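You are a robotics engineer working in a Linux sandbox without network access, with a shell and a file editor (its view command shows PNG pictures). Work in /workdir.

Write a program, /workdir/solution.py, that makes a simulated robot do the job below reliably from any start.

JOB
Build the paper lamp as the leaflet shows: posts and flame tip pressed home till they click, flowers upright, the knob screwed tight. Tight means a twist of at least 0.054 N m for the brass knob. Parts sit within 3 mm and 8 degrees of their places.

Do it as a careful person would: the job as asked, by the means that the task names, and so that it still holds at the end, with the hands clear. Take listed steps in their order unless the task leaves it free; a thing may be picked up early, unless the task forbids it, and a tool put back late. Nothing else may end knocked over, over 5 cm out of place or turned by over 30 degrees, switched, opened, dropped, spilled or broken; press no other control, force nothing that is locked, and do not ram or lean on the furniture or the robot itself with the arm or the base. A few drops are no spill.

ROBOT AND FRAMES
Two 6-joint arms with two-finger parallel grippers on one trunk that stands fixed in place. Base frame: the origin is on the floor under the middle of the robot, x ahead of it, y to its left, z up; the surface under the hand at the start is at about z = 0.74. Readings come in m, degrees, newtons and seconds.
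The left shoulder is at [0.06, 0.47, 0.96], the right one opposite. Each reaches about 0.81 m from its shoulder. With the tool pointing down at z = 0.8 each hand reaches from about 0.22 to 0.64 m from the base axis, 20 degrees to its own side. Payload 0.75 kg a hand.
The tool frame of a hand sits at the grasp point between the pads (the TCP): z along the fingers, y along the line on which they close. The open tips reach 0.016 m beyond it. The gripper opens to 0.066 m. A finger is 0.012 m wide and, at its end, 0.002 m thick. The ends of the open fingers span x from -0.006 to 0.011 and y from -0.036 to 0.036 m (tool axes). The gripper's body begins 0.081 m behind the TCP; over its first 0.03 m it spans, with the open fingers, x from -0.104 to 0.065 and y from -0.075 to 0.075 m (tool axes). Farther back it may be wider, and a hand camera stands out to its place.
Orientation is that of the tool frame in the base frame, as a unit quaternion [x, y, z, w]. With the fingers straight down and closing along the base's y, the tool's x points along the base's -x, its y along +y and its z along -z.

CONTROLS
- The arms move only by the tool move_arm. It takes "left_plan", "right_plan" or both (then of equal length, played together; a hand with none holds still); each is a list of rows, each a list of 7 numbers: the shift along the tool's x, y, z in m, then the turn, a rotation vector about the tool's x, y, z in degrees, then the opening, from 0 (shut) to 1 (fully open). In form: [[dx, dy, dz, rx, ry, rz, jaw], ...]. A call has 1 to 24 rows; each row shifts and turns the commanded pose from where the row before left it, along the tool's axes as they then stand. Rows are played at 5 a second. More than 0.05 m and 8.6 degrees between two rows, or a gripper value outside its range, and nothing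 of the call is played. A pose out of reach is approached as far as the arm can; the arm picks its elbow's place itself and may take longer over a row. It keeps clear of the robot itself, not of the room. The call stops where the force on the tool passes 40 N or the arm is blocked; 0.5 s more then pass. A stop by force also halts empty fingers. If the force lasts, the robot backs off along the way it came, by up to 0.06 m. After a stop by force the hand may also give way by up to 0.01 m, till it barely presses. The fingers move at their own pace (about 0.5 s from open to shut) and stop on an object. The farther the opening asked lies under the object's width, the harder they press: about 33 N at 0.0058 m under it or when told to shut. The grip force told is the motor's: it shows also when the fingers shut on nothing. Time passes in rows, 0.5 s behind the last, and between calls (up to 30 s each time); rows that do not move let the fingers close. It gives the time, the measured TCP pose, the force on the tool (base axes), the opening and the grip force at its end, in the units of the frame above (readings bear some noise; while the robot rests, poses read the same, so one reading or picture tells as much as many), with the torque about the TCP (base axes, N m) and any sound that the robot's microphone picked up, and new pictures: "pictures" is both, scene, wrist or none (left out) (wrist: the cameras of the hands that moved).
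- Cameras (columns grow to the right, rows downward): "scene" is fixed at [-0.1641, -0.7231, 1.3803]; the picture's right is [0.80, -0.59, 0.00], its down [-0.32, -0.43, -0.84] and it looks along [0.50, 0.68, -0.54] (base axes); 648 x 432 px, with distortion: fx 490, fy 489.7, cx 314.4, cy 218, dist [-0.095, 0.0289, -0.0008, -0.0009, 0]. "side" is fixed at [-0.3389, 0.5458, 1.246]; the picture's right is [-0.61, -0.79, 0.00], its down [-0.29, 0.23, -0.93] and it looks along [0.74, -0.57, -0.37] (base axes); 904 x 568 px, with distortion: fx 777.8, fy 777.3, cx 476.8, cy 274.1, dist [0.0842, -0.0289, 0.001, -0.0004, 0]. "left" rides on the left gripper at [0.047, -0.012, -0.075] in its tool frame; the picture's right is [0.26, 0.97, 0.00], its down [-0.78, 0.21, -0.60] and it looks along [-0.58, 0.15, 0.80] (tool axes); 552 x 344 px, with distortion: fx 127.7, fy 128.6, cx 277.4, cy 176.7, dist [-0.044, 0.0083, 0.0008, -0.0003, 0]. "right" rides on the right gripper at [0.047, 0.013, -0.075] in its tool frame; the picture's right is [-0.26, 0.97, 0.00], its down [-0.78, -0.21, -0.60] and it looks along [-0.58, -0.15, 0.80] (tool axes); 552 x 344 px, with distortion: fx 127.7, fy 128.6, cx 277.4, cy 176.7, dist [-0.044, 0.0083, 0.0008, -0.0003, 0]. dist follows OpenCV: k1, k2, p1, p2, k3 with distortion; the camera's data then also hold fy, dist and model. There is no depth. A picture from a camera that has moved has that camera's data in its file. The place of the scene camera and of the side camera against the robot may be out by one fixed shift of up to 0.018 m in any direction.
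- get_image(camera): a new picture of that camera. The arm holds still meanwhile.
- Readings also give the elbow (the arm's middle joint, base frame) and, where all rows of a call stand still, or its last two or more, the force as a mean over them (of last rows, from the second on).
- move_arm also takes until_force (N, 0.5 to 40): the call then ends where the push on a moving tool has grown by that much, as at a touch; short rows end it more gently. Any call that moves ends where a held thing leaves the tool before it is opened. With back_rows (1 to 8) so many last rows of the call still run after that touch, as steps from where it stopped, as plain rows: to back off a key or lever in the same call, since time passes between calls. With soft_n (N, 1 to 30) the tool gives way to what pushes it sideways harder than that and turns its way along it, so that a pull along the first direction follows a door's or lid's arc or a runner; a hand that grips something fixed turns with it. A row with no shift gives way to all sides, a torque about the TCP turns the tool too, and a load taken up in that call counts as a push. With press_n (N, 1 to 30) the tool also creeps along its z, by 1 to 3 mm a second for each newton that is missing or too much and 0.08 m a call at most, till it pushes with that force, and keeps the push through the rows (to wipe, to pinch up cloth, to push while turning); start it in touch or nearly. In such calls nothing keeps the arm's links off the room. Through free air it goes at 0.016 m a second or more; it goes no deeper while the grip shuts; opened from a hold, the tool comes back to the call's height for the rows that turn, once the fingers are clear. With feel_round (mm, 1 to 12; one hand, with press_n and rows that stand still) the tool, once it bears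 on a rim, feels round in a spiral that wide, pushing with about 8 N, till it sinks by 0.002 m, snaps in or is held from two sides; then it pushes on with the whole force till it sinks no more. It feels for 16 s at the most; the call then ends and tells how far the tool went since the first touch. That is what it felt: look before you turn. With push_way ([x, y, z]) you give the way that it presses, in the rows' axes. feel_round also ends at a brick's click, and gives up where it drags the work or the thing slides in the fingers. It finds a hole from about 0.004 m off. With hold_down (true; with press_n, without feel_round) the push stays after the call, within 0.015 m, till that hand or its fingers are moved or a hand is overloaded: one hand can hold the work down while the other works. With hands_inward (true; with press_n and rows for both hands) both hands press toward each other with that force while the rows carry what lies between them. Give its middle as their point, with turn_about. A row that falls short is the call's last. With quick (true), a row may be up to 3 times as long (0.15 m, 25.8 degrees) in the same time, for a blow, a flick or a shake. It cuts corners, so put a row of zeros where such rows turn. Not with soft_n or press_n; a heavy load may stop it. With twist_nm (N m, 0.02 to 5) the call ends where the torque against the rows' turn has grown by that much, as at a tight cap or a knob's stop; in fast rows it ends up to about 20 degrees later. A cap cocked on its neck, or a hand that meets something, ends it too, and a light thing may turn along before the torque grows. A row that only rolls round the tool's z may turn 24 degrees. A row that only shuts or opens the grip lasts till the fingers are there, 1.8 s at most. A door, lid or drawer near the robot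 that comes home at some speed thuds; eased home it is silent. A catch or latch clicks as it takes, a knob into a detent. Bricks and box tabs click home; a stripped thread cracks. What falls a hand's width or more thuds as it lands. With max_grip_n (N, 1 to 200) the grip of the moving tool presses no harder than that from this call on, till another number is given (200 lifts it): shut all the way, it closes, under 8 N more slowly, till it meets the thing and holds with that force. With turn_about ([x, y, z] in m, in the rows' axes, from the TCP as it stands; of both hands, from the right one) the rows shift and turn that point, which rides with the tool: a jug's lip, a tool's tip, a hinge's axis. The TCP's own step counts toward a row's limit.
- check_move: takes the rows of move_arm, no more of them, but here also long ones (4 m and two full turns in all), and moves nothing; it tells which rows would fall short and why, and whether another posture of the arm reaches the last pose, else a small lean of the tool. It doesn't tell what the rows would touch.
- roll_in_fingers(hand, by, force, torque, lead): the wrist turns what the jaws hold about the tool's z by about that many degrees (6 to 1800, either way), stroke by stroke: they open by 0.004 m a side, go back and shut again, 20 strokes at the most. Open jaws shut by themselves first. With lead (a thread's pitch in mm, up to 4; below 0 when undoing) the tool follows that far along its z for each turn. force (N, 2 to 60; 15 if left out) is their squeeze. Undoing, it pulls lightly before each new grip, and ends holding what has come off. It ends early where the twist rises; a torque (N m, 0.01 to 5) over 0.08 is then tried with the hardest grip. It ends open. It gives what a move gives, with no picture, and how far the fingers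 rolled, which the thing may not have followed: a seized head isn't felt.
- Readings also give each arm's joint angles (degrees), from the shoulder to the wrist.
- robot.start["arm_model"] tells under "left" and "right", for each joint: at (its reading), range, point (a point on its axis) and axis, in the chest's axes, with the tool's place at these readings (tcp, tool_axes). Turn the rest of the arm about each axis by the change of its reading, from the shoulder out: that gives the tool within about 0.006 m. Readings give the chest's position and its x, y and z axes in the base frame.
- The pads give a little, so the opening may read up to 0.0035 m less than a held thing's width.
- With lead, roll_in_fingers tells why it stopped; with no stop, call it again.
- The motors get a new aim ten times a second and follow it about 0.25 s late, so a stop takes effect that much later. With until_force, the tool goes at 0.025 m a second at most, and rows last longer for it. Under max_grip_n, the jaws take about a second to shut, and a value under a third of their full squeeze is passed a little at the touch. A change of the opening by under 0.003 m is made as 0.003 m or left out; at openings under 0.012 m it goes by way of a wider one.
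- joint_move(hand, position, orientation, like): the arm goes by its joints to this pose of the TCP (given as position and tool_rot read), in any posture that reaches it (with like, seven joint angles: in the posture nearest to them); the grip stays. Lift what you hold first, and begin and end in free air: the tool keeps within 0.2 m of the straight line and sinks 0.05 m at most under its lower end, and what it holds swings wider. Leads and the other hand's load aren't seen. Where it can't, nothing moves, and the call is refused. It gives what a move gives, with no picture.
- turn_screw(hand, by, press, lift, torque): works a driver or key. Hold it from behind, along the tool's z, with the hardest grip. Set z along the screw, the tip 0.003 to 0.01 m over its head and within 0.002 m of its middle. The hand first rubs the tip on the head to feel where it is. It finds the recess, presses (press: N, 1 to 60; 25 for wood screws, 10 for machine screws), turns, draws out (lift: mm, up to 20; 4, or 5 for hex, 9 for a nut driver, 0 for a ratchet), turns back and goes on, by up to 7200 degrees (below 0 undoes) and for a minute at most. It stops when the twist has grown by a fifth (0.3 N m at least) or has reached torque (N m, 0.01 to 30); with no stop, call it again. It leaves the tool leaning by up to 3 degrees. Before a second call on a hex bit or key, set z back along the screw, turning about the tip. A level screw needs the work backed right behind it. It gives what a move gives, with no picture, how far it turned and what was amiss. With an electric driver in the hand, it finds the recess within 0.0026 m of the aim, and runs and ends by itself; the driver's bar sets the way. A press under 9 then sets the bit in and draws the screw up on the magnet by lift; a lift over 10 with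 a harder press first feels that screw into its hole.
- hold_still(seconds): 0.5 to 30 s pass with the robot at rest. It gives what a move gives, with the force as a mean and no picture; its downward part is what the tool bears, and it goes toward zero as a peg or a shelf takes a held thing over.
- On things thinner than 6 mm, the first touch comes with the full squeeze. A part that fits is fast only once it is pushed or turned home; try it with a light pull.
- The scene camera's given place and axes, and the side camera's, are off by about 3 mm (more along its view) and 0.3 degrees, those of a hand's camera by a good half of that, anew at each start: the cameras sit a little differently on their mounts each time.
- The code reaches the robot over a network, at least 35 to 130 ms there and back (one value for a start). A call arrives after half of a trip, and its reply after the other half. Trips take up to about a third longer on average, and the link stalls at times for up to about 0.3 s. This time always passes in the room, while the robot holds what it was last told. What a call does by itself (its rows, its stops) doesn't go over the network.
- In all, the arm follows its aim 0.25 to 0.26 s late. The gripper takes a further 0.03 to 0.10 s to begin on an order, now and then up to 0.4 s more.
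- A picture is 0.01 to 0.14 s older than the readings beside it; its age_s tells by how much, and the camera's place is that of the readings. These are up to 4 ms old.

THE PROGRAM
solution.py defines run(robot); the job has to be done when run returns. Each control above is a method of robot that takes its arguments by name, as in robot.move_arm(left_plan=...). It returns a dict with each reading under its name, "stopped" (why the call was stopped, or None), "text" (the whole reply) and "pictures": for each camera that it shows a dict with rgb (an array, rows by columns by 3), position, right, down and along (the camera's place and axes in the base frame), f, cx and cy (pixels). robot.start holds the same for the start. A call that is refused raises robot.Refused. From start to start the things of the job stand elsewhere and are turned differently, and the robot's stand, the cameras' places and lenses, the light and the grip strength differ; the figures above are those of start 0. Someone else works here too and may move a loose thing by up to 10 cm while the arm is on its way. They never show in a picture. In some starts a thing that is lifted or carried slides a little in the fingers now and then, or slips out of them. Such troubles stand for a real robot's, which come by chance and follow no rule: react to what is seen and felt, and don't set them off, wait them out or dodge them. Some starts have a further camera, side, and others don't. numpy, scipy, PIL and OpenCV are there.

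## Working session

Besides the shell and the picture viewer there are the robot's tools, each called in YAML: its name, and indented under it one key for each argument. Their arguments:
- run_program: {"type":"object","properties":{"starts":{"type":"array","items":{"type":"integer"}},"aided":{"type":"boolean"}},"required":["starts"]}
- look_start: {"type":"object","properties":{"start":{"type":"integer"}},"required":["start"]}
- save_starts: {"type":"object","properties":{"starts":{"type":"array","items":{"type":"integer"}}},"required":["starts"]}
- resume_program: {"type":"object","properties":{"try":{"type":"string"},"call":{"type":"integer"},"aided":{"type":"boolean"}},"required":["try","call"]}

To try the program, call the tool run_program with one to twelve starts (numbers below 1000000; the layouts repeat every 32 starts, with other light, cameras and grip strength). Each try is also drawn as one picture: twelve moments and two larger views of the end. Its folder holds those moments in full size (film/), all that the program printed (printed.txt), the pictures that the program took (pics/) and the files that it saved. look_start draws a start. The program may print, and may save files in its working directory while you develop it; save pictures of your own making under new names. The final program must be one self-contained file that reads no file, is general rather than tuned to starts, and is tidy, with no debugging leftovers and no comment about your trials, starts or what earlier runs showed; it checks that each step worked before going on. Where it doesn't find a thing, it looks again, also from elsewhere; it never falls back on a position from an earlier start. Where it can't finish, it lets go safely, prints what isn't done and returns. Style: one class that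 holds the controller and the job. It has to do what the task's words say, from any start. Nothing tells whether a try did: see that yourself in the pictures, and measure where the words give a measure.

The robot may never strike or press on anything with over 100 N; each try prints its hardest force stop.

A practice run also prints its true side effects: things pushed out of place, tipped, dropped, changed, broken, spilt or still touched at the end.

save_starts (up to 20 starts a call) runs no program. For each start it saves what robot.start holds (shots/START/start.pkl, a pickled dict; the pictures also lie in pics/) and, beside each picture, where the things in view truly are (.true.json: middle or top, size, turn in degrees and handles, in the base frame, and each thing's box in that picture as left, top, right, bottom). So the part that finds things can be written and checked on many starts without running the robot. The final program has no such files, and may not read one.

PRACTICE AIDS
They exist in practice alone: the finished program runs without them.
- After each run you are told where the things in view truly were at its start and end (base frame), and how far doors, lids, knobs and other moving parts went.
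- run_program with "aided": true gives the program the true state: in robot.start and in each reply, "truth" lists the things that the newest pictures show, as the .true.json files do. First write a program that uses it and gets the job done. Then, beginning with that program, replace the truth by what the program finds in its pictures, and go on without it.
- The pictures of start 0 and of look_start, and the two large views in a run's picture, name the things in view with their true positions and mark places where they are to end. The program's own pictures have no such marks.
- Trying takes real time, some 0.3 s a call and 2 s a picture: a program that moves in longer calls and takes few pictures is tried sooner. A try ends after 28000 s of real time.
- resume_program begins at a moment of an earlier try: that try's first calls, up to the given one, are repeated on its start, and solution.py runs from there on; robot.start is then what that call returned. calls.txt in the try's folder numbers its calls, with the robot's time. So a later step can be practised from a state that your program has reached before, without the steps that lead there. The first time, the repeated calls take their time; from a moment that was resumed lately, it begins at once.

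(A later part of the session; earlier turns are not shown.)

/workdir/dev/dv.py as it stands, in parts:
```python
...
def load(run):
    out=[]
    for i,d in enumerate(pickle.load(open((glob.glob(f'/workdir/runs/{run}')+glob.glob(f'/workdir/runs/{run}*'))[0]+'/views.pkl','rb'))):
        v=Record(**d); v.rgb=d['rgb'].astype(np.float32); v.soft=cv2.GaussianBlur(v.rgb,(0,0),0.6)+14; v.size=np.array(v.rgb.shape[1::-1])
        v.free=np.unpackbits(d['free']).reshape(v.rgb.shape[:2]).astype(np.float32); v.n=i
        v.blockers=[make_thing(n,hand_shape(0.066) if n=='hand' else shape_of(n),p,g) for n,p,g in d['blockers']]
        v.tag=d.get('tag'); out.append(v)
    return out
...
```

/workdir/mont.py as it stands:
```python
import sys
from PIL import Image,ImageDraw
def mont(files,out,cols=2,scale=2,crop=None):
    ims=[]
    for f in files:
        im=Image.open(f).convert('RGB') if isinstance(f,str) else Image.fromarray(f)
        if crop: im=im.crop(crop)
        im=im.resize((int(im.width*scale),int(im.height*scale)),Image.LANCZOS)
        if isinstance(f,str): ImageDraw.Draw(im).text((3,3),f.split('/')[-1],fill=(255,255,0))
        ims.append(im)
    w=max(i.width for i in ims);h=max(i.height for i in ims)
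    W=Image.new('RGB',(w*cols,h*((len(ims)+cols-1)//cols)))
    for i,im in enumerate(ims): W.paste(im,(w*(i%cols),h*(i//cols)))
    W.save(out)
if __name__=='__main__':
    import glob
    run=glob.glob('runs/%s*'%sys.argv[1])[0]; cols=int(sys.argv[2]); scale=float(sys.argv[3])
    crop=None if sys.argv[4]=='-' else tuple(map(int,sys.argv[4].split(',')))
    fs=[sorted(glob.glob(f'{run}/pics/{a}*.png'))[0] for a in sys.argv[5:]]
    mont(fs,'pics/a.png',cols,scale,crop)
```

```bash
cd /workdir && cat dev/hooks.py dev/e6.py dev/e8.py dev/e9.py dev/e10.py dev/st.py
```

```text
import pickle,time,sys,traceback
np.set_printoptions(precision=2,suppress=True,linewidth=200,floatmode='fixed',sign=' ')
def mmdeg(t): return np.r_[t[:3]*1000,deg(t[3:])]
_LOG=open('log.txt','w'); VIEWS=[]; J=[None]
def say(*a):
    print('[%6.1f #%d]'%(J[0].reply.get('time_s',0) if J[0] else 0,CALLS[0]),*a,file=_LOG,flush=True)
CALLS=[0]
def note(*a): say('  ',*[round(float(x),4 if abs(x)<0.1 else 2) if isinstance(x,(float,np.floating)) else x for x in a])
class Spy:
    def __init__(s,r): s.r=r; s.start=r.start; s.Refused=r.Refused; s.truth=r.start.get('truth')
    def __getattr__(s,n):
        f=getattr(s.r,n)
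        def g(**k):
            CALLS[0]+=1; out=f(**k)
            if out.get('truth'): s.truth=out['truth']
            known=('time_s','left_','right_','chest','left joints allow','right joints allow')
            extra=[l for l in out['text'].split('\n') if not l.startswith(known)] if n!='get_image' else []
            if n=='check_move':
                if 'fall short' in out['text']: say('   !! check',out['text'][:160])
                return out
            if out.get('stopped') or extra: say('   !!',n,out.get('stopped'),extra)
            return out
        return g
def pack(v): return dict(rgb=v.rgb.astype(np.uint8),pose=v.pose,focal=v.focal,centre=v.centre,lens=v.lens,free=np.packbits(v.free>0.99),grey=v.grey,opening=v.opening,sure=v.sure,
    blockers=[(b.name,b.pose,b.grow) for b in v.blockers])
_look=LampBuilder.look
def look(s,arm):
    cam=s.camera_at(arm,arm.q); v=_look(s,arm); v.n=len(VIEWS)
    VIEWS.append(dict(pack(v),side=arm.side,eye=arm.eye,call=CALLS[0],truth=s.robot.truth,held=arm.held and arm.held.name,grip=arm.grip,tool=s.tool(arm),lamp=[t.name for t in s.lamp]))
    say('   look',v.n,arm.side,'sure' if v.sure else 'UNSURE',mmdeg(twist_between(cam,v.pose))); return v
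LampBuilder.look=look
MOVES=[]; _send=LampBuilder.send; _follow=LampBuilder.follow; _CUR=[None]
def send(s,arm,aims,opening=None,**o):
    r=dict(side=arm.side,aim0=arm.aim.copy(),aims=np.array(aims),q0=arm.q.copy(),held=arm.held and arm.held.name,follow=_CUR[0]); _CUR[0]=None
    try: _send(s,arm,aims,opening,**o)
    finally: MOVES.append(dict(r,q=arm.q.copy(),call=CALLS[0],force=s.reply[arm.side+'_contact_force'],stopped=s.reply.get('stopped')))
def follow(s,arm,path,opening=None,push=None,free=True,**o):
    _CUR[0]=dict(path=np.array(path),push=push,free=free); _follow(s,arm,path,opening,push,free,**o)
LampBuilder.send=send; LampBuilder.follow=follow
def loose(j,name): return [t for t in j.named(name) if not any(t is u for u in j.lamp)]
def F(j,arm): return j.reply[arm.side+'_contact_force']
def guarded(fn):
    def run(robot):
        if globals().get('RESUME'):
            j=J[0]=object.__new__(LampBuilder); d,CALLS[0]=pickle.load(open('/workdir/runs/'+RESUME,'rb')); vars(j).update(d); j.robot=Spy(robot)
            for t in j.things: t.shape=globals()[kind_of(t).upper()]
        else: j=J[0]=LampBuilder(Spy(robot))
        try: fn(j)
        except Exception: say(traceback.format_exc()); print(traceback.format_exc()[-100:])
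        pickle.dump(VIEWS,open('views.pkl','wb')); pickle.dump(MOVES,open('moves.pkl','wb'))
    return run
def save(j,tag):
    r=j.robot; j.robot=None; sv=j.survey; j.survey=[]; rp=j.reply; j.reply={k:v for k,v in rp.items() if k!='pictures'}
    masks=[a.masks for a in j.arms]
    for a in j.arms: a.masks={}
    pickle.dump((vars(j),CALLS[0]),open(f'state_{tag}.pkl','wb')); j.robot=r; j.survey=sv; j.reply=rp
    for a,m in zip(j.arms,masks): a.masks=m
    say('SAVED',tag,CALLS[0])
def truth(j,name): return [t for t in j.robot.truth if t['name']==name]
RESUME='016_start14/state_flame.pkl'
def loose(j,name): return [t for t in j.named(name) if not any(t is u for u in j.lamp)]
def F(j,arm): return j.reply[arm.side+'_contact_force']
def post(j,corner):
    seat=pose([*(0.05*np.array(corner)),0.01]); way=HANDLING['post']
    th=loose(j,'post')[0]
    p=j.plan(th,th.pose,j.lamp[0].pose@seat,way.rim+0.02)
    if p is None: say('NO PLAN',corner); return
    arm=p.arm
    say('plan',corner,arm.side,round(p.cost,2),deg(p.place.path[1]),round(deg(np.arccos(-p.take.grasp[2,2]))))
    j.make_room(arm); j.take(th,p.take); j.rise(arm,way.lift); j.see_grip(arm,j.look(arm))
    seat=seat@p.place.spin
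    j.travel(arm,j.solve(arm,j.over(arm,seat,way.rim+0.012))); j.sight(arm)
    out=(j.lamp[0].pose@seat)[:3,3]-SHOULDER[arm.side]-arm.errors[12:]
    d=max((j.lamp[0].pose[:3,:3]@unit(np.array([a,b,0])) for a in(1,-1) for b in(1,-1)),key=lambda d:d@out)
    lean=np.cross(Z,d)*rad(6)
    for k in range(5):
        j.hover(arm,seat,way.rim+0.0012,-d[:2]*0.0017,lean,0.0007); j.sight(arm); say('hovering',j.offset(arm,seat)*1e3,F(j,arm))
        j.peck(arm,seat,way.rim-0.002); say('PECK',j.offset(arm,seat)*1e3,F(j,arm))
        for m in range(3):
            j.glide(arm,j.over(arm,seat,way.rim-0.004,d[:2]*0.001,lean),0.002,push=(d*0.7-Z)*m,free=False); say('SLIDE',j.offset(arm,seat)*1e3,F(j,arm))
            if j.offset(arm,seat)[2]<way.rim-0.0025: break
        j.sight(arm); say('seen',j.offset(arm,seat)*1e3)
        if j.offset(arm,seat)[2]<way.rim-0.0025: break
        j.relax(arm); j.rise(arm,0.008)
    else: raise Stuck('no')
    j.glide(arm,j.over(arm,seat,0.001),0.003,push=-Z*1.0); say('down',j.offset(arm,seat)*1e3,F(j,arm))
    for f in (4,7,10,13,16,19):
        j.follow(arm,[arm.q],push=-Z*f); say('press',f,j.offset(arm,seat)*1e3,F(j,arm))
        if 'heard' in j.reply['text']: break
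    j.relax(arm); j.sight(arm); say('end',j.offset(arm,seat)*1e3)
    j.let_go(arm,way.width+2*way.play); th.seat=seat; j.lamp.append(th); j.move_lamp(j.lamp[0].pose)
@guarded
def run(j):
    for k,c in enumerate([(-1,-1),(1,1),(1,-1),(-1,1)]):
        post(j,c); save(j,'post%d'%k)
RESUME='018_start14/state_held.pkl'
@guarded
def run(j):
    arm=j.right; th=arm.held; way=HANDLING['post']
    for t in j.named('post'):
        if hasattr(t,'seat'): t.seat[2,3]=0.009
    seat=min((pose([-.05,.05,.009])@s for s in way.spins),key=lambda s:norm(twist_between(j.lamp[0].pose@s,th.pose)))
    j.enter(arm,seat,way)
    j.glide(arm,j.over(arm,seat,0.002),0.003,push=-Z*1.0); say('down',j.offset(arm,seat)*1e3)
    say('click',j.press(arm,j.over(arm,seat,0),range(4,30,3),0.004)); j.sight(arm); say('end',j.offset(arm,seat)*1e3)
    j.let_go(arm,way.width+2*way.play); th.seat=seat; j.lamp.append(th); j.move_lamp(j.lamp[0].pose)
    th=j.named('post')[1]; way=PRESSING['post']
    st=[(d+s.cost,s) for a in j.arms for d,g in way.holds for s in [j.stance(a,th,way,th.pose,g,0.01)] if s]
    s=min(st,key=lambda e:e[0])[1]; arm=s.arm; say('top',arm.side,deg(s.path[1]),deg(np.arccos(-s.grasp[2,2])))
    j.make_room(arm); j.set_opening(arm,way.width+2*way.play); j.travel(arm,s.path[2]); v=j.look(arm); j.see_lamp([v])
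    f=fit_edges([v],[th],leeway(0.0003,1.5,0.5)); say('post',f.quality,mmdeg(twist_between(th.pose,f.pose)))
    tool=f.pose@s.spin@s.grasp
    j.glide(arm,tool@pose(-Z*0.012)); j.creep(arm,[tool@pose(-Z*h) for h in (0.01,0.007,0.004,0.002,0)]); j.set_opening(arm,0.0); say('width',arm.width)
    say('click',j.press(arm,th.pose@s.spin@s.grasp,range(4,34,3),0.008))
    j.let_go(arm,way.width+2*way.play)
    for a in j.arms:
        j.make_room(a); vs=[]
        for k in range(3):
            v=j.inspect(a,[0,0,0.87],0.16,vs); vs+=[v] if v else []
        j.see_lamp(vs)
        for t in j.named('post'):
            f=fit_edges(vs,[t],leeway(0.0005,0.6,2)); say(t.name,round(f.quality,2),'foot',(inverse(j.lamp[0].pose)@f.pose)[:3,3]*1e3,'top',apply(inverse(j.lamp[0].pose)@f.pose,[0,0,POST_TOP])*1e3,'yaw',round(deg(twist_between(t.pose,f.pose)[5]),1))
    save(j,'posts')
RESUME='019_start14/state_posts.pkl'
def corners(j,seat,P): 
    L=inverse(j.lamp[0].pose@seat)@P; return (apply(L,[[-.045,0,0],[.045,0,0]])-[[-.045,0,.132],[.045,0,.132]]).ravel()*1e3
@guarded
def run(j):
    way=HANDLING['pane']; th=j.named('pane')[0]; seat=pose([0,0.05,BASE_TOP])
    p=j.plan(th,th.pose,j.lamp[0].pose@seat,0.145); arm=p.arm; obs=j.other(arm); seat=seat@p.place.spin
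    say('plan',arm.side,deg(p.place.path[1]),deg(np.arccos(-p.take.grasp[2,2])))
    j.make_room(arm); j.take(th,p.take); j.rise(arm,way.lift); j.see_grip(arm,j.look(arm))
    j.travel(arm,j.solve(arm,j.over(arm,seat,way.rim+0.025))); j.sight(arm)
    for k in range(3): j.lower(arm,seat,way.rim+0.019,way.rim+0.013,np.zeros(2),np.zeros(3),True)
    j.sight(arm); say('own',corners(j,seat,th.pose))
    pt=apply(j.lamp[0].pose@seat,[0,0,way.rim]); vs=[]
    for k in range(3):
        v=j.inspect(obs,pt,0.12,vs); vs.append(v)
        f=fit_edges([v],j.lamp,leeway(0.001,0.2,0.2),pt); v.pose=inverse(f.motion)@v.pose
        g=fit_edges([v],[th],leeway(0.001,0.5,0.5)); say('obs',round(f.quality,2),mmdeg(twist_between(pose(pt),f.motion@pose(pt))),round(g.quality,2),corners(j,seat,g.pose),g.sigma,(v.pose[:3,3]-pt)*1e3)
    g=fit_edges(vs,[th],leeway(0.001,0.5,0.5)); say('all',corners(j,seat,g.pose))
    save(j,'hover')
    for k in range(10):
        j.lower(arm,seat,way.rim+0.008,way.rim+0.003,np.zeros(2),np.zeros(3),True); j.sight(arm); say('hover',corners(j,seat,th.pose))
        j.lower(arm,seat,way.rim+0.004,way.rim-0.003,np.zeros(2),np.zeros(3),False); say('PECK',corners(j,seat,th.pose))
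        v=j.look(obs); f=fit_edges([v],j.lamp,leeway(0.001,0.2,0.2),pt); v.pose=inverse(f.motion)@v.pose
        g=fit_edges([v],[th],leeway(0.001,0.5,0.5)); say(' obs',corners(j,seat,g.pose))
RESUME='020_start14/state_hover.pkl'
@guarded
def run(j):
    way=HANDLING['pane']; arm=j.left; th=arm.held
    seat=min((pose([0,0.05,BASE_TOP])@s for s in way.spins),key=lambda s:norm(twist_between(j.lamp[0].pose@s,th.pose)))
    def C(t): say(t,1e3*j.pane_corners(arm,seat).ravel())
    for rep in range(4):
        for k in range(2): j.creep(arm,[j.pane_over(arm,seat,[0,0,h],5) for h in (0.02,0.018,0.016,0.014)])
        j.sight(arm,True); C('hover')
        if not j.thread_near_corner(arm,seat,True): say('NO NEAR')
        else:
            j.sight(arm,True); C('near in')
            ok=j.thread_far_corner(arm,seat); j.sight(arm,True); C('far %s'%ok)
        if rep==3 and ok: break
        j.glide(arm,shifted(j.tool(arm),Z*0.02),0.004,free=False)
    else: return
    j.park(j.right)
    for h in (-0.012,-0.03,-0.07,-0.11,-0.13):
        j.glide(arm,j.pane_over(arm,seat,[0,0,h],0),0.005,free=False); C('down')
    j.sight(arm); C('seen'); j.let_go(arm,0.018); th.seat=seat; j.lamp.append(th); j.move_lamp(j.lamp[0].pose); j.see_lamp([j.look(arm)]); save(j,'pane0')
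from dv import *
import core
core.note=lambda *a:None
def state(path):
    j=object.__new__(LampBuilder); d,_=pickle.load(open('/workdir/runs/'+path,'rb')); vars(j).update(d)
    for t in j.things: t.shape=getattr(core,kind_of(t).upper())
    return j
```

```bash
cd /workdir; ls runs; cat dev/dv.py dev/show.py; cat dev/e4.py dev/e5.py; ls runs/021_start14
```

```text
003_start2
004_start2
005_start14
005_start19
006_start14
006_start15
006_start2
006_start7
007_start2
008_start2
009_start1
009_start12
009_start9
010_start0
010_start9
011_start1
011_start12
011_start13
011_start16
011_start19
011_start4
012_start14
013_start14
014_start9
015_start14
016_start14
017_start14
018_start14
019_start14
020_start14
021_start14
import pickle,numpy as np,sys,glob,json,time
sys.path.insert(0,'/workdir/dev');sys.path.insert(0,'/workdir')
from core import *
import core
from mont import mont
np.set_printoptions(precision=2,suppress=True,linewidth=200,floatmode='fixed',sign=' ')
def mmdeg(t): return np.r_[t[:3]*1000,deg(t[3:])]
def shape_of(n):
    n=n.rstrip('0123456789 ').split()[-1].upper()
    return getattr(core,n,None)
def load(run):
    out=[]
    for i,d in enumerate(pickle.load(open((glob.glob(f'/workdir/runs/{run}')+glob.glob(f'/workdir/runs/{run}*'))[0]+'/views.pkl','rb'))):
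        v=Record(**d); v.rgb=d['rgb'].astype(np.float32); v.soft=cv2.GaussianBlur(v.rgb,(0,0),0.6)+14; v.size=np.array(v.rgb.shape[1::-1])
        v.free=np.unpackbits(d['free']).reshape(v.rgb.shape[:2]).astype(np.float32); v.n=i
        v.blockers=[make_thing(n,hand_shape(0.066) if n=='hand' else shape_of(n),p,g) for n,p,g in d['blockers']]
        v.tag=d.get('tag'); out.append(v)
    return out
def draw(v,groups=(),centre=None,half=(70,50),scale=4,mask=False,gamma=0.7):
    """crop around 3D centre, overlay edges"""
    c=v.size/2 if centre is None else project(v,np.array(centre,float)); 
    if centre is None: half=(v.size[0]//2,v.size[1]//2)
    o=np.round(c-half).astype(int)
    M=np.array([[scale,0,(0.5-o[0])*scale-.5],[0,scale,(0.5-o[1])*scale-.5]],float)
    src=255*(v.rgb/255)**gamma
    if mask: src=src*(0.6+0.4*v.free[...,None])+(1-v.free[...,None])*[0,0,60]
    im=cv2.warpAffine(src,M,(int(2*half[0]*scale),int(2*half[1]*scale)),flags=cv2.INTER_CUBIC).clip(0,255).astype(np.uint8)
    for g,col in zip(groups,[(255,0,0),(0,255,0),(0,255,255),(255,0,255)]*5):
        P=visible_edges(v,g)[0] if isinstance(g,list) else g
        for p in project(v,P)@M[:,:2].T+M[:,2]: cv2.circle(im,tuple(np.round(p).astype(int)),1 if scale>=4 else 0,col,-1)
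    cv2.putText(im,str(v.n),(3,14),0,0.5,(255,255,0))
    return im
# show.py run half scale cols n1 n2 ... : crops round the held part's origin (or TCP) with overlays
from dv import *
run=sys.argv[1]; h=int(sys.argv[2]); sc=float(sys.argv[3]); cols=int(sys.argv[4]); V=load(run); ims=[]
for a in sys.argv[5:]:
    v=V[int(a.rstrip('r'))]; held=[b for b in v.blockers if b.name==v.held]; lamp=[b for b in v.blockers if b.name in v.lamp]
    c=held[0].pose[:3,3] if held else v.tool[:3,3]
    ims.append(draw(v,[] if a.endswith('r') else [g for g in (held,lamp) if g],c if h else None,(h,int(h*0.8)),sc))
mont(ims,'/workdir/pics/a.png',cols,1)
@guarded
def run(j):
    B=np.r_[truth(j,'lamp base')[0]['centre'][:2],0]; T0=list(j.robot.truth); VIEWS_B=B
    j.find_board()
    j.things=[make_thing('base',BASE,pose([0,0,MAT_Z]))]+[make_thing('pane%d'%k,PANE,pose([0.015,0.135+0.048*k,0.75])) for k in range(4)]
    j.things+=[make_thing('post%d'%k,POST,pose([-0.125+0.048*k,-0.1115,0.766],turn(X*np.pi/2))) for k in range(4)]
    j.park(j.left)
    j.calibrate(j.right,[(-0.07,-0.1),(-0.06,-0.3),(-0.03,-0.4),(-0.02,-0.15),(-0.1,0.0)]); say('eye',j.right.eye[:3,3]*1e3,j.right.errors[12:]*1e3+B*1e3)
    j.park(j.right)
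    j.calibrate(j.left,[(-0.1,0.15),(-0.1,0.33),(0.0,0.36),(-0.1,0.2),(-0.1,0.03)]); say('eye',j.left.eye[:3,3]*1e3,j.left.errors[12:]*1e3+B*1e3)
    P={n:np.array([t for t in T0 if t['name']==n][0]['centre'])-B for n in('battery candle','flame tip','brass knob','lattice lid')}
    j.things.append(make_thing('candle',CANDLE,pose(P['battery candle']-Z*0.025)))
    P['socket']=np.array([-0.05,-0.05,0.77]);P['ring']=np.array([0,0,0.777]);P['foot']=np.array([-0.077,-0.115,0.77]);P['dowel']=np.array([-0.077,-0.26,0.77]);P['pane']=np.array([0,0.18,0.88])
    last=j.left
    for n,p in sorted(P.items(),key=lambda a:-a[1][1]):
        arm=min(j.arms,key=lambda a:norm(p+B-SHOULDER[a.side]))
        if arm is not last: j.park(last); last=arm
        vs=[]
        for k in range(3):
            v=j.inspect(arm,p,0.13,vs)
            if v: vs.append(v); VIEWS[-1]['tag']=n; say(n,norm(v.pose[:3,3]-p),deg(arm.q))
    for v in VIEWS: v['B']=B
    j.park(last)
RESUME='012_start14/state_candle.pkl'
def trial(j,name,seat,press):
    th=[t for t in j.named(name) if t not in j.lamp][0] if 0 else [t for t in j.named(name) if not any(t is u for u in j.lamp)][0]; way=HANDLING[name]
    if name!='post': assert j.confirm(th)
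    t0=time.process_time(); p=j.plan(th,th.pose,j.lamp[0].pose@seat,way.rim+0.02); arm=p.arm
    say('plan',name,arm.side,p.cost,deg(p.take.path[1]),deg(p.place.path[1]),deg(np.arccos(-p.take.grasp[2,2])))
    j.make_room(arm); j.take(th,p.take); j.rise(arm,way.lift); j.see_grip(arm,j.look(arm))
    seat=seat@p.place.spin
    j.travel(arm,j.solve(arm,j.over(arm,seat,way.rim+0.012))); j.sight(arm); say('offset',j.offset(arm,seat)*1e3)
    for k in range(8):
        j.hover(arm,seat,way.rim,np.zeros(2),0.0004)
        j.peck(arm,seat,way.rim-0.005); a=j.offset(arm,seat)*1e3; j.sight(arm,shift=0.001,lean=1); say('PECK',a,j.offset(arm,seat)*1e3,j.reply[arm.side+'_contact_force'])
        if j.offset(arm,seat)[2]<way.rim-0.0025: break
    j.glide(arm,j.over(arm,seat,-0.002),0.003,push=-Z*1.0); say('down',j.offset(arm,seat)*1e3,j.reply[arm.side+'_contact_force'])
    for f in press:
        j.follow(arm,[arm.q],push=-Z*f); say('press',f,j.offset(arm,seat)*1e3,j.reply[arm.side+'_contact_force'],j.reply.get('sound'))
    j.relax(arm); j.sight(arm); say('end',j.offset(arm,seat)*1e3)
    j.let_go(arm,way.width+2*way.play); th.seat=seat; j.lamp.append(th); j.move_lamp(j.lamp[0].pose); j.look(arm)
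@guarded
def run(j):
    trial(j,'flame',pose(Z*(BASE_TOP+0.042)),[4,8,12,16,20,25]); save(j,'flame')
    trial(j,'post',pose([-0.05,-0.05,0.01]),[4,8,12,16,20,25]); save(j,'post')
calls.txt
film
film.png
log.txt
moves.pkl
pics
printed.txt
solution.py
state_pane0.pkl
views.pkl
```

View /workdir/start0/pics/000_scene.png

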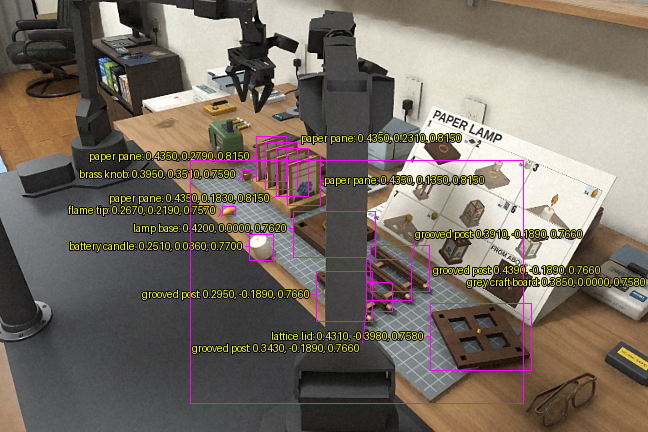

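View /workdir/start0/pics/000_side.png

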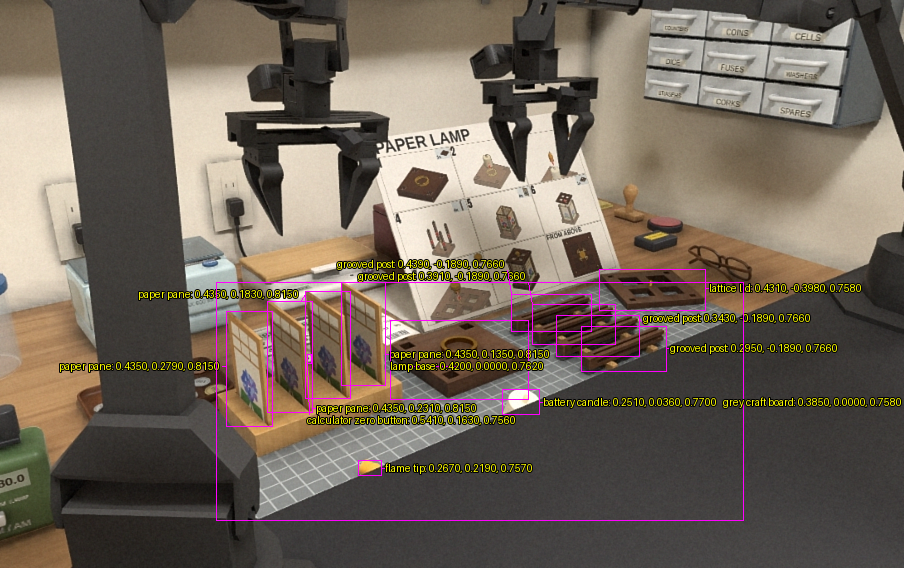

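```bash
cd /workdir && ls shots/0 shots/0/pics; python3 - <<'E'
import json,glob,cv2,numpy as np
from mont import mont
d=json.load(open(glob.glob('shots/0/pics/*scene*.true.json')[0]));print(json.dumps(d)[:1500])
ims=[]
for s in range(20):
    for cam in ('side','scene'):
        f=glob.glob(f'shots/{s}/pics/*{cam}.true.json')
        if f: break
    d=json.load(open(f[0])); d=d if isinstance(d,list) else d['things']
    b=np.array([t['box'] for t in d if t['name']=='paper pane'])
    im=cv2.imread(f[0].replace('.true.json','.png'))[...,::-1]
    x0,y0,x1,y1=max(0,b[:,0].min()-5),b[:,1].min()-5,b[:,2].max()+5,b[:,3].max()+5
    ims.append(cv2.resize(im[int(y0):int(y1),int(x0):int(x1)],(220,190),interpolation=cv2.INTER_CUBIC))
mont(ims,'pics/a.png',5,1)
E
```

```text
shots/0:
pics
start.pkl

shots/0/pics:
000_left.json
000_left.png
000_left.true.json
000_right.json
000_right.png
000_right.true.json
000_scene.json
000_scene.png
000_scene.true.json
000_side.json
000_side.png
000_side.true.json
{"time_s": 0.0, "things": [{"name": "battery candle", "centre": [0.251, 0.036, 0.77], "size": [0.038, 0.038, 0.05], "yaw": -8.0, "tilt": 20, "foot_top_z": [0.739, 0.8], "box": [249, 234, 273, 260]}, {"name": "paper pane", "centre": [0.435, 0.135, 0.815], "size": [0.09, 0.004, 0.13], "yaw": 0.0, "tilt": 0, "foot_top_z": [0.75, 0.88], "box": [287, 155, 320, 205]}, {"name": "paper pane", "centre": [0.435, 0.183, 0.815], "size": [0.09, 0.004, 0.13], "yaw": 0.0, "tilt": 0, "foot_top_z": [0.75, 0.88], "box": [276, 148, 308, 196]}, {"name": "paper pane", "centre": [0.435, 0.231, 0.815], "size": [0.09, 0.004, 0.13], "yaw": 0.0, "tilt": 0, "foot_top_z": [0.75, 0.88], "box": [265, 142, 297, 189]}, {"name": "paper pane", "centre": [0.435, 0.279, 0.815], "size": [0.09, 0.004, 0.13], "yaw": 0.0,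 "tilt": 0, "foot_top_z": [0.75, 0.88], "box": [256, 136, 286, 181]}, {"name": "lattice lid", "centre": [0.431, -0.398, 0.758], "size": [0.128, 0.128, 0.02], "yaw": 153.0, "tilt": 0, "foot_top_z": [0.748, 0.768], "box": [430, 303, 531, 370]}, {"name": "flame tip", "centre": [0.267, 0.219, 0.757], "size": [0.018, 0.018, 0.035], "yaw": 14.0, "tilt": 86, "foot_top_z": [0.747, 0.767], "box": [222, 206, 235, 215]}, {"name": "grooved post", "centre": [0.295, -0.189, 0.766], "size": [0.016, 0.016, 0.155], "yaw": -151.0, "tilt": 90, "foot_top_z": [0.758, 0.774], "box": [316, 271, 372, 321]}, {"name": "grooved post", "centre": [0.343, -0.189, 0.766], "size": [0.016, 0.016, 0.155], "yaw": -151.0, "tilt": 90,Traceback (most recent call last):
  File "<stdin>", line 10, in <module>
KeyError: 'box'
```

```bash
cd /workdir && python3 - <<'E'
import json,glob,cv2,numpy as np
from mont import mont
ims=[]
for s in range(20):
    for cam in ('side','scene'):
        f=glob.glob(f'shots/{s}/pics/*{cam}.true.json')
        if f: break
    d=json.load(open(f[0])); d=d if isinstance(d,list) else d['things']
    b=np.array([t['box'] for t in d if t['name']=='paper pane' and 'box' in t])
    print(s,[(t['tilt'],t['yaw']) for t in d if t['name']=='paper pane'],[t['yaw'] for t in d if t['name']=='lamp base'])
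    if not len(b): continue
    im=cv2.imread(f[0].replace('.true.json','.png'))[...,::-1]
    x0,y0,x1,y1=max(0,b[:,0].min()-5),b[:,1].min()-5,b[:,2].max()+5,b[:,3].max()+5
    ims.append(cv2.resize(im[int(y0):int(y1),int(x0):int(x1)],(220,190),interpolation=cv2.INTER_CUBIC))
mont(ims,'pics/a.png',5,1)
E
```

```text
0 [(0, 0.0), (0, 0.0), (0, 0.0), (0, 0.0)] [-90.0]
1 [(0, 0.0), (0, 0.0), (0, 0.0), (0, 0.0)] [-90.0]
2 [(0, 0.0), (0, 0.0), (0, 0.0), (0, 0.0)] [-90.0]
3 [(0, 0.0), (0, 0.0), (0, 0.0), (0, 0.0)] [-90.0]
4 [(0, 0.0), (0, 0.0), (0, 0.0), (0, 0.0)] [-90.0]
5 [(0, 0.0), (0, 0.0), (0, 0.0), (0, 0.0)] [-90.0]
6 [(0, 0.0), (0, 0.0), (0, 0.0), (0, 0.0)] [-90.0]
7 [(0, 0.0), (0, 0.0), (0, 0.0), (0, 0.0)] [-90.0]
8 [(0, 0.0), (0, 0.0), (0, 0.0), (0, 0.0)] [-90.0]
9 [(0, 0.0), (0, 0.0), (0, 0.0), (0, 0.0)] [-90.0]
10 [(0, 0.0), (0, 0.0), (0, 0.0), (0, 0.0)] [-90.0]
11 [(0, 0.0), (0, 0.0), (0, 0.0), (0, 0.0)] [-90.0]
12 [(0, 0.0), (0, 0.0), (0, 0.0), (0, 0.0)] [-90.0]
13 [(0, 0.0), (0, 0.0), (0, 0.0), (0, 0.0)] [-90.0]
14 [(0, 0.0), (0, 0.0), (0, 0.0), (0, 0.0)] [-90.0]
15 [(0, 0.0), (0, 0.0), (0, 0.0), (0, 0.0)] [-90.0]
16 [(0, 0.0), (0, 0.0), (0, 0.0), (0, 0.0)] [-90.0]
17 [(0, 0.0), (0, 0.0), (0, 0.0), (0, 0.0)] [-90.0]
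18 [(0, 0.0), (0, 0.0), (0, 0.0), (0, 0.0)] [-90.0]
19 [(0, 0.0), (0, 0.0), (0, 0.0), (0, 0.0)] [-90.0]
```

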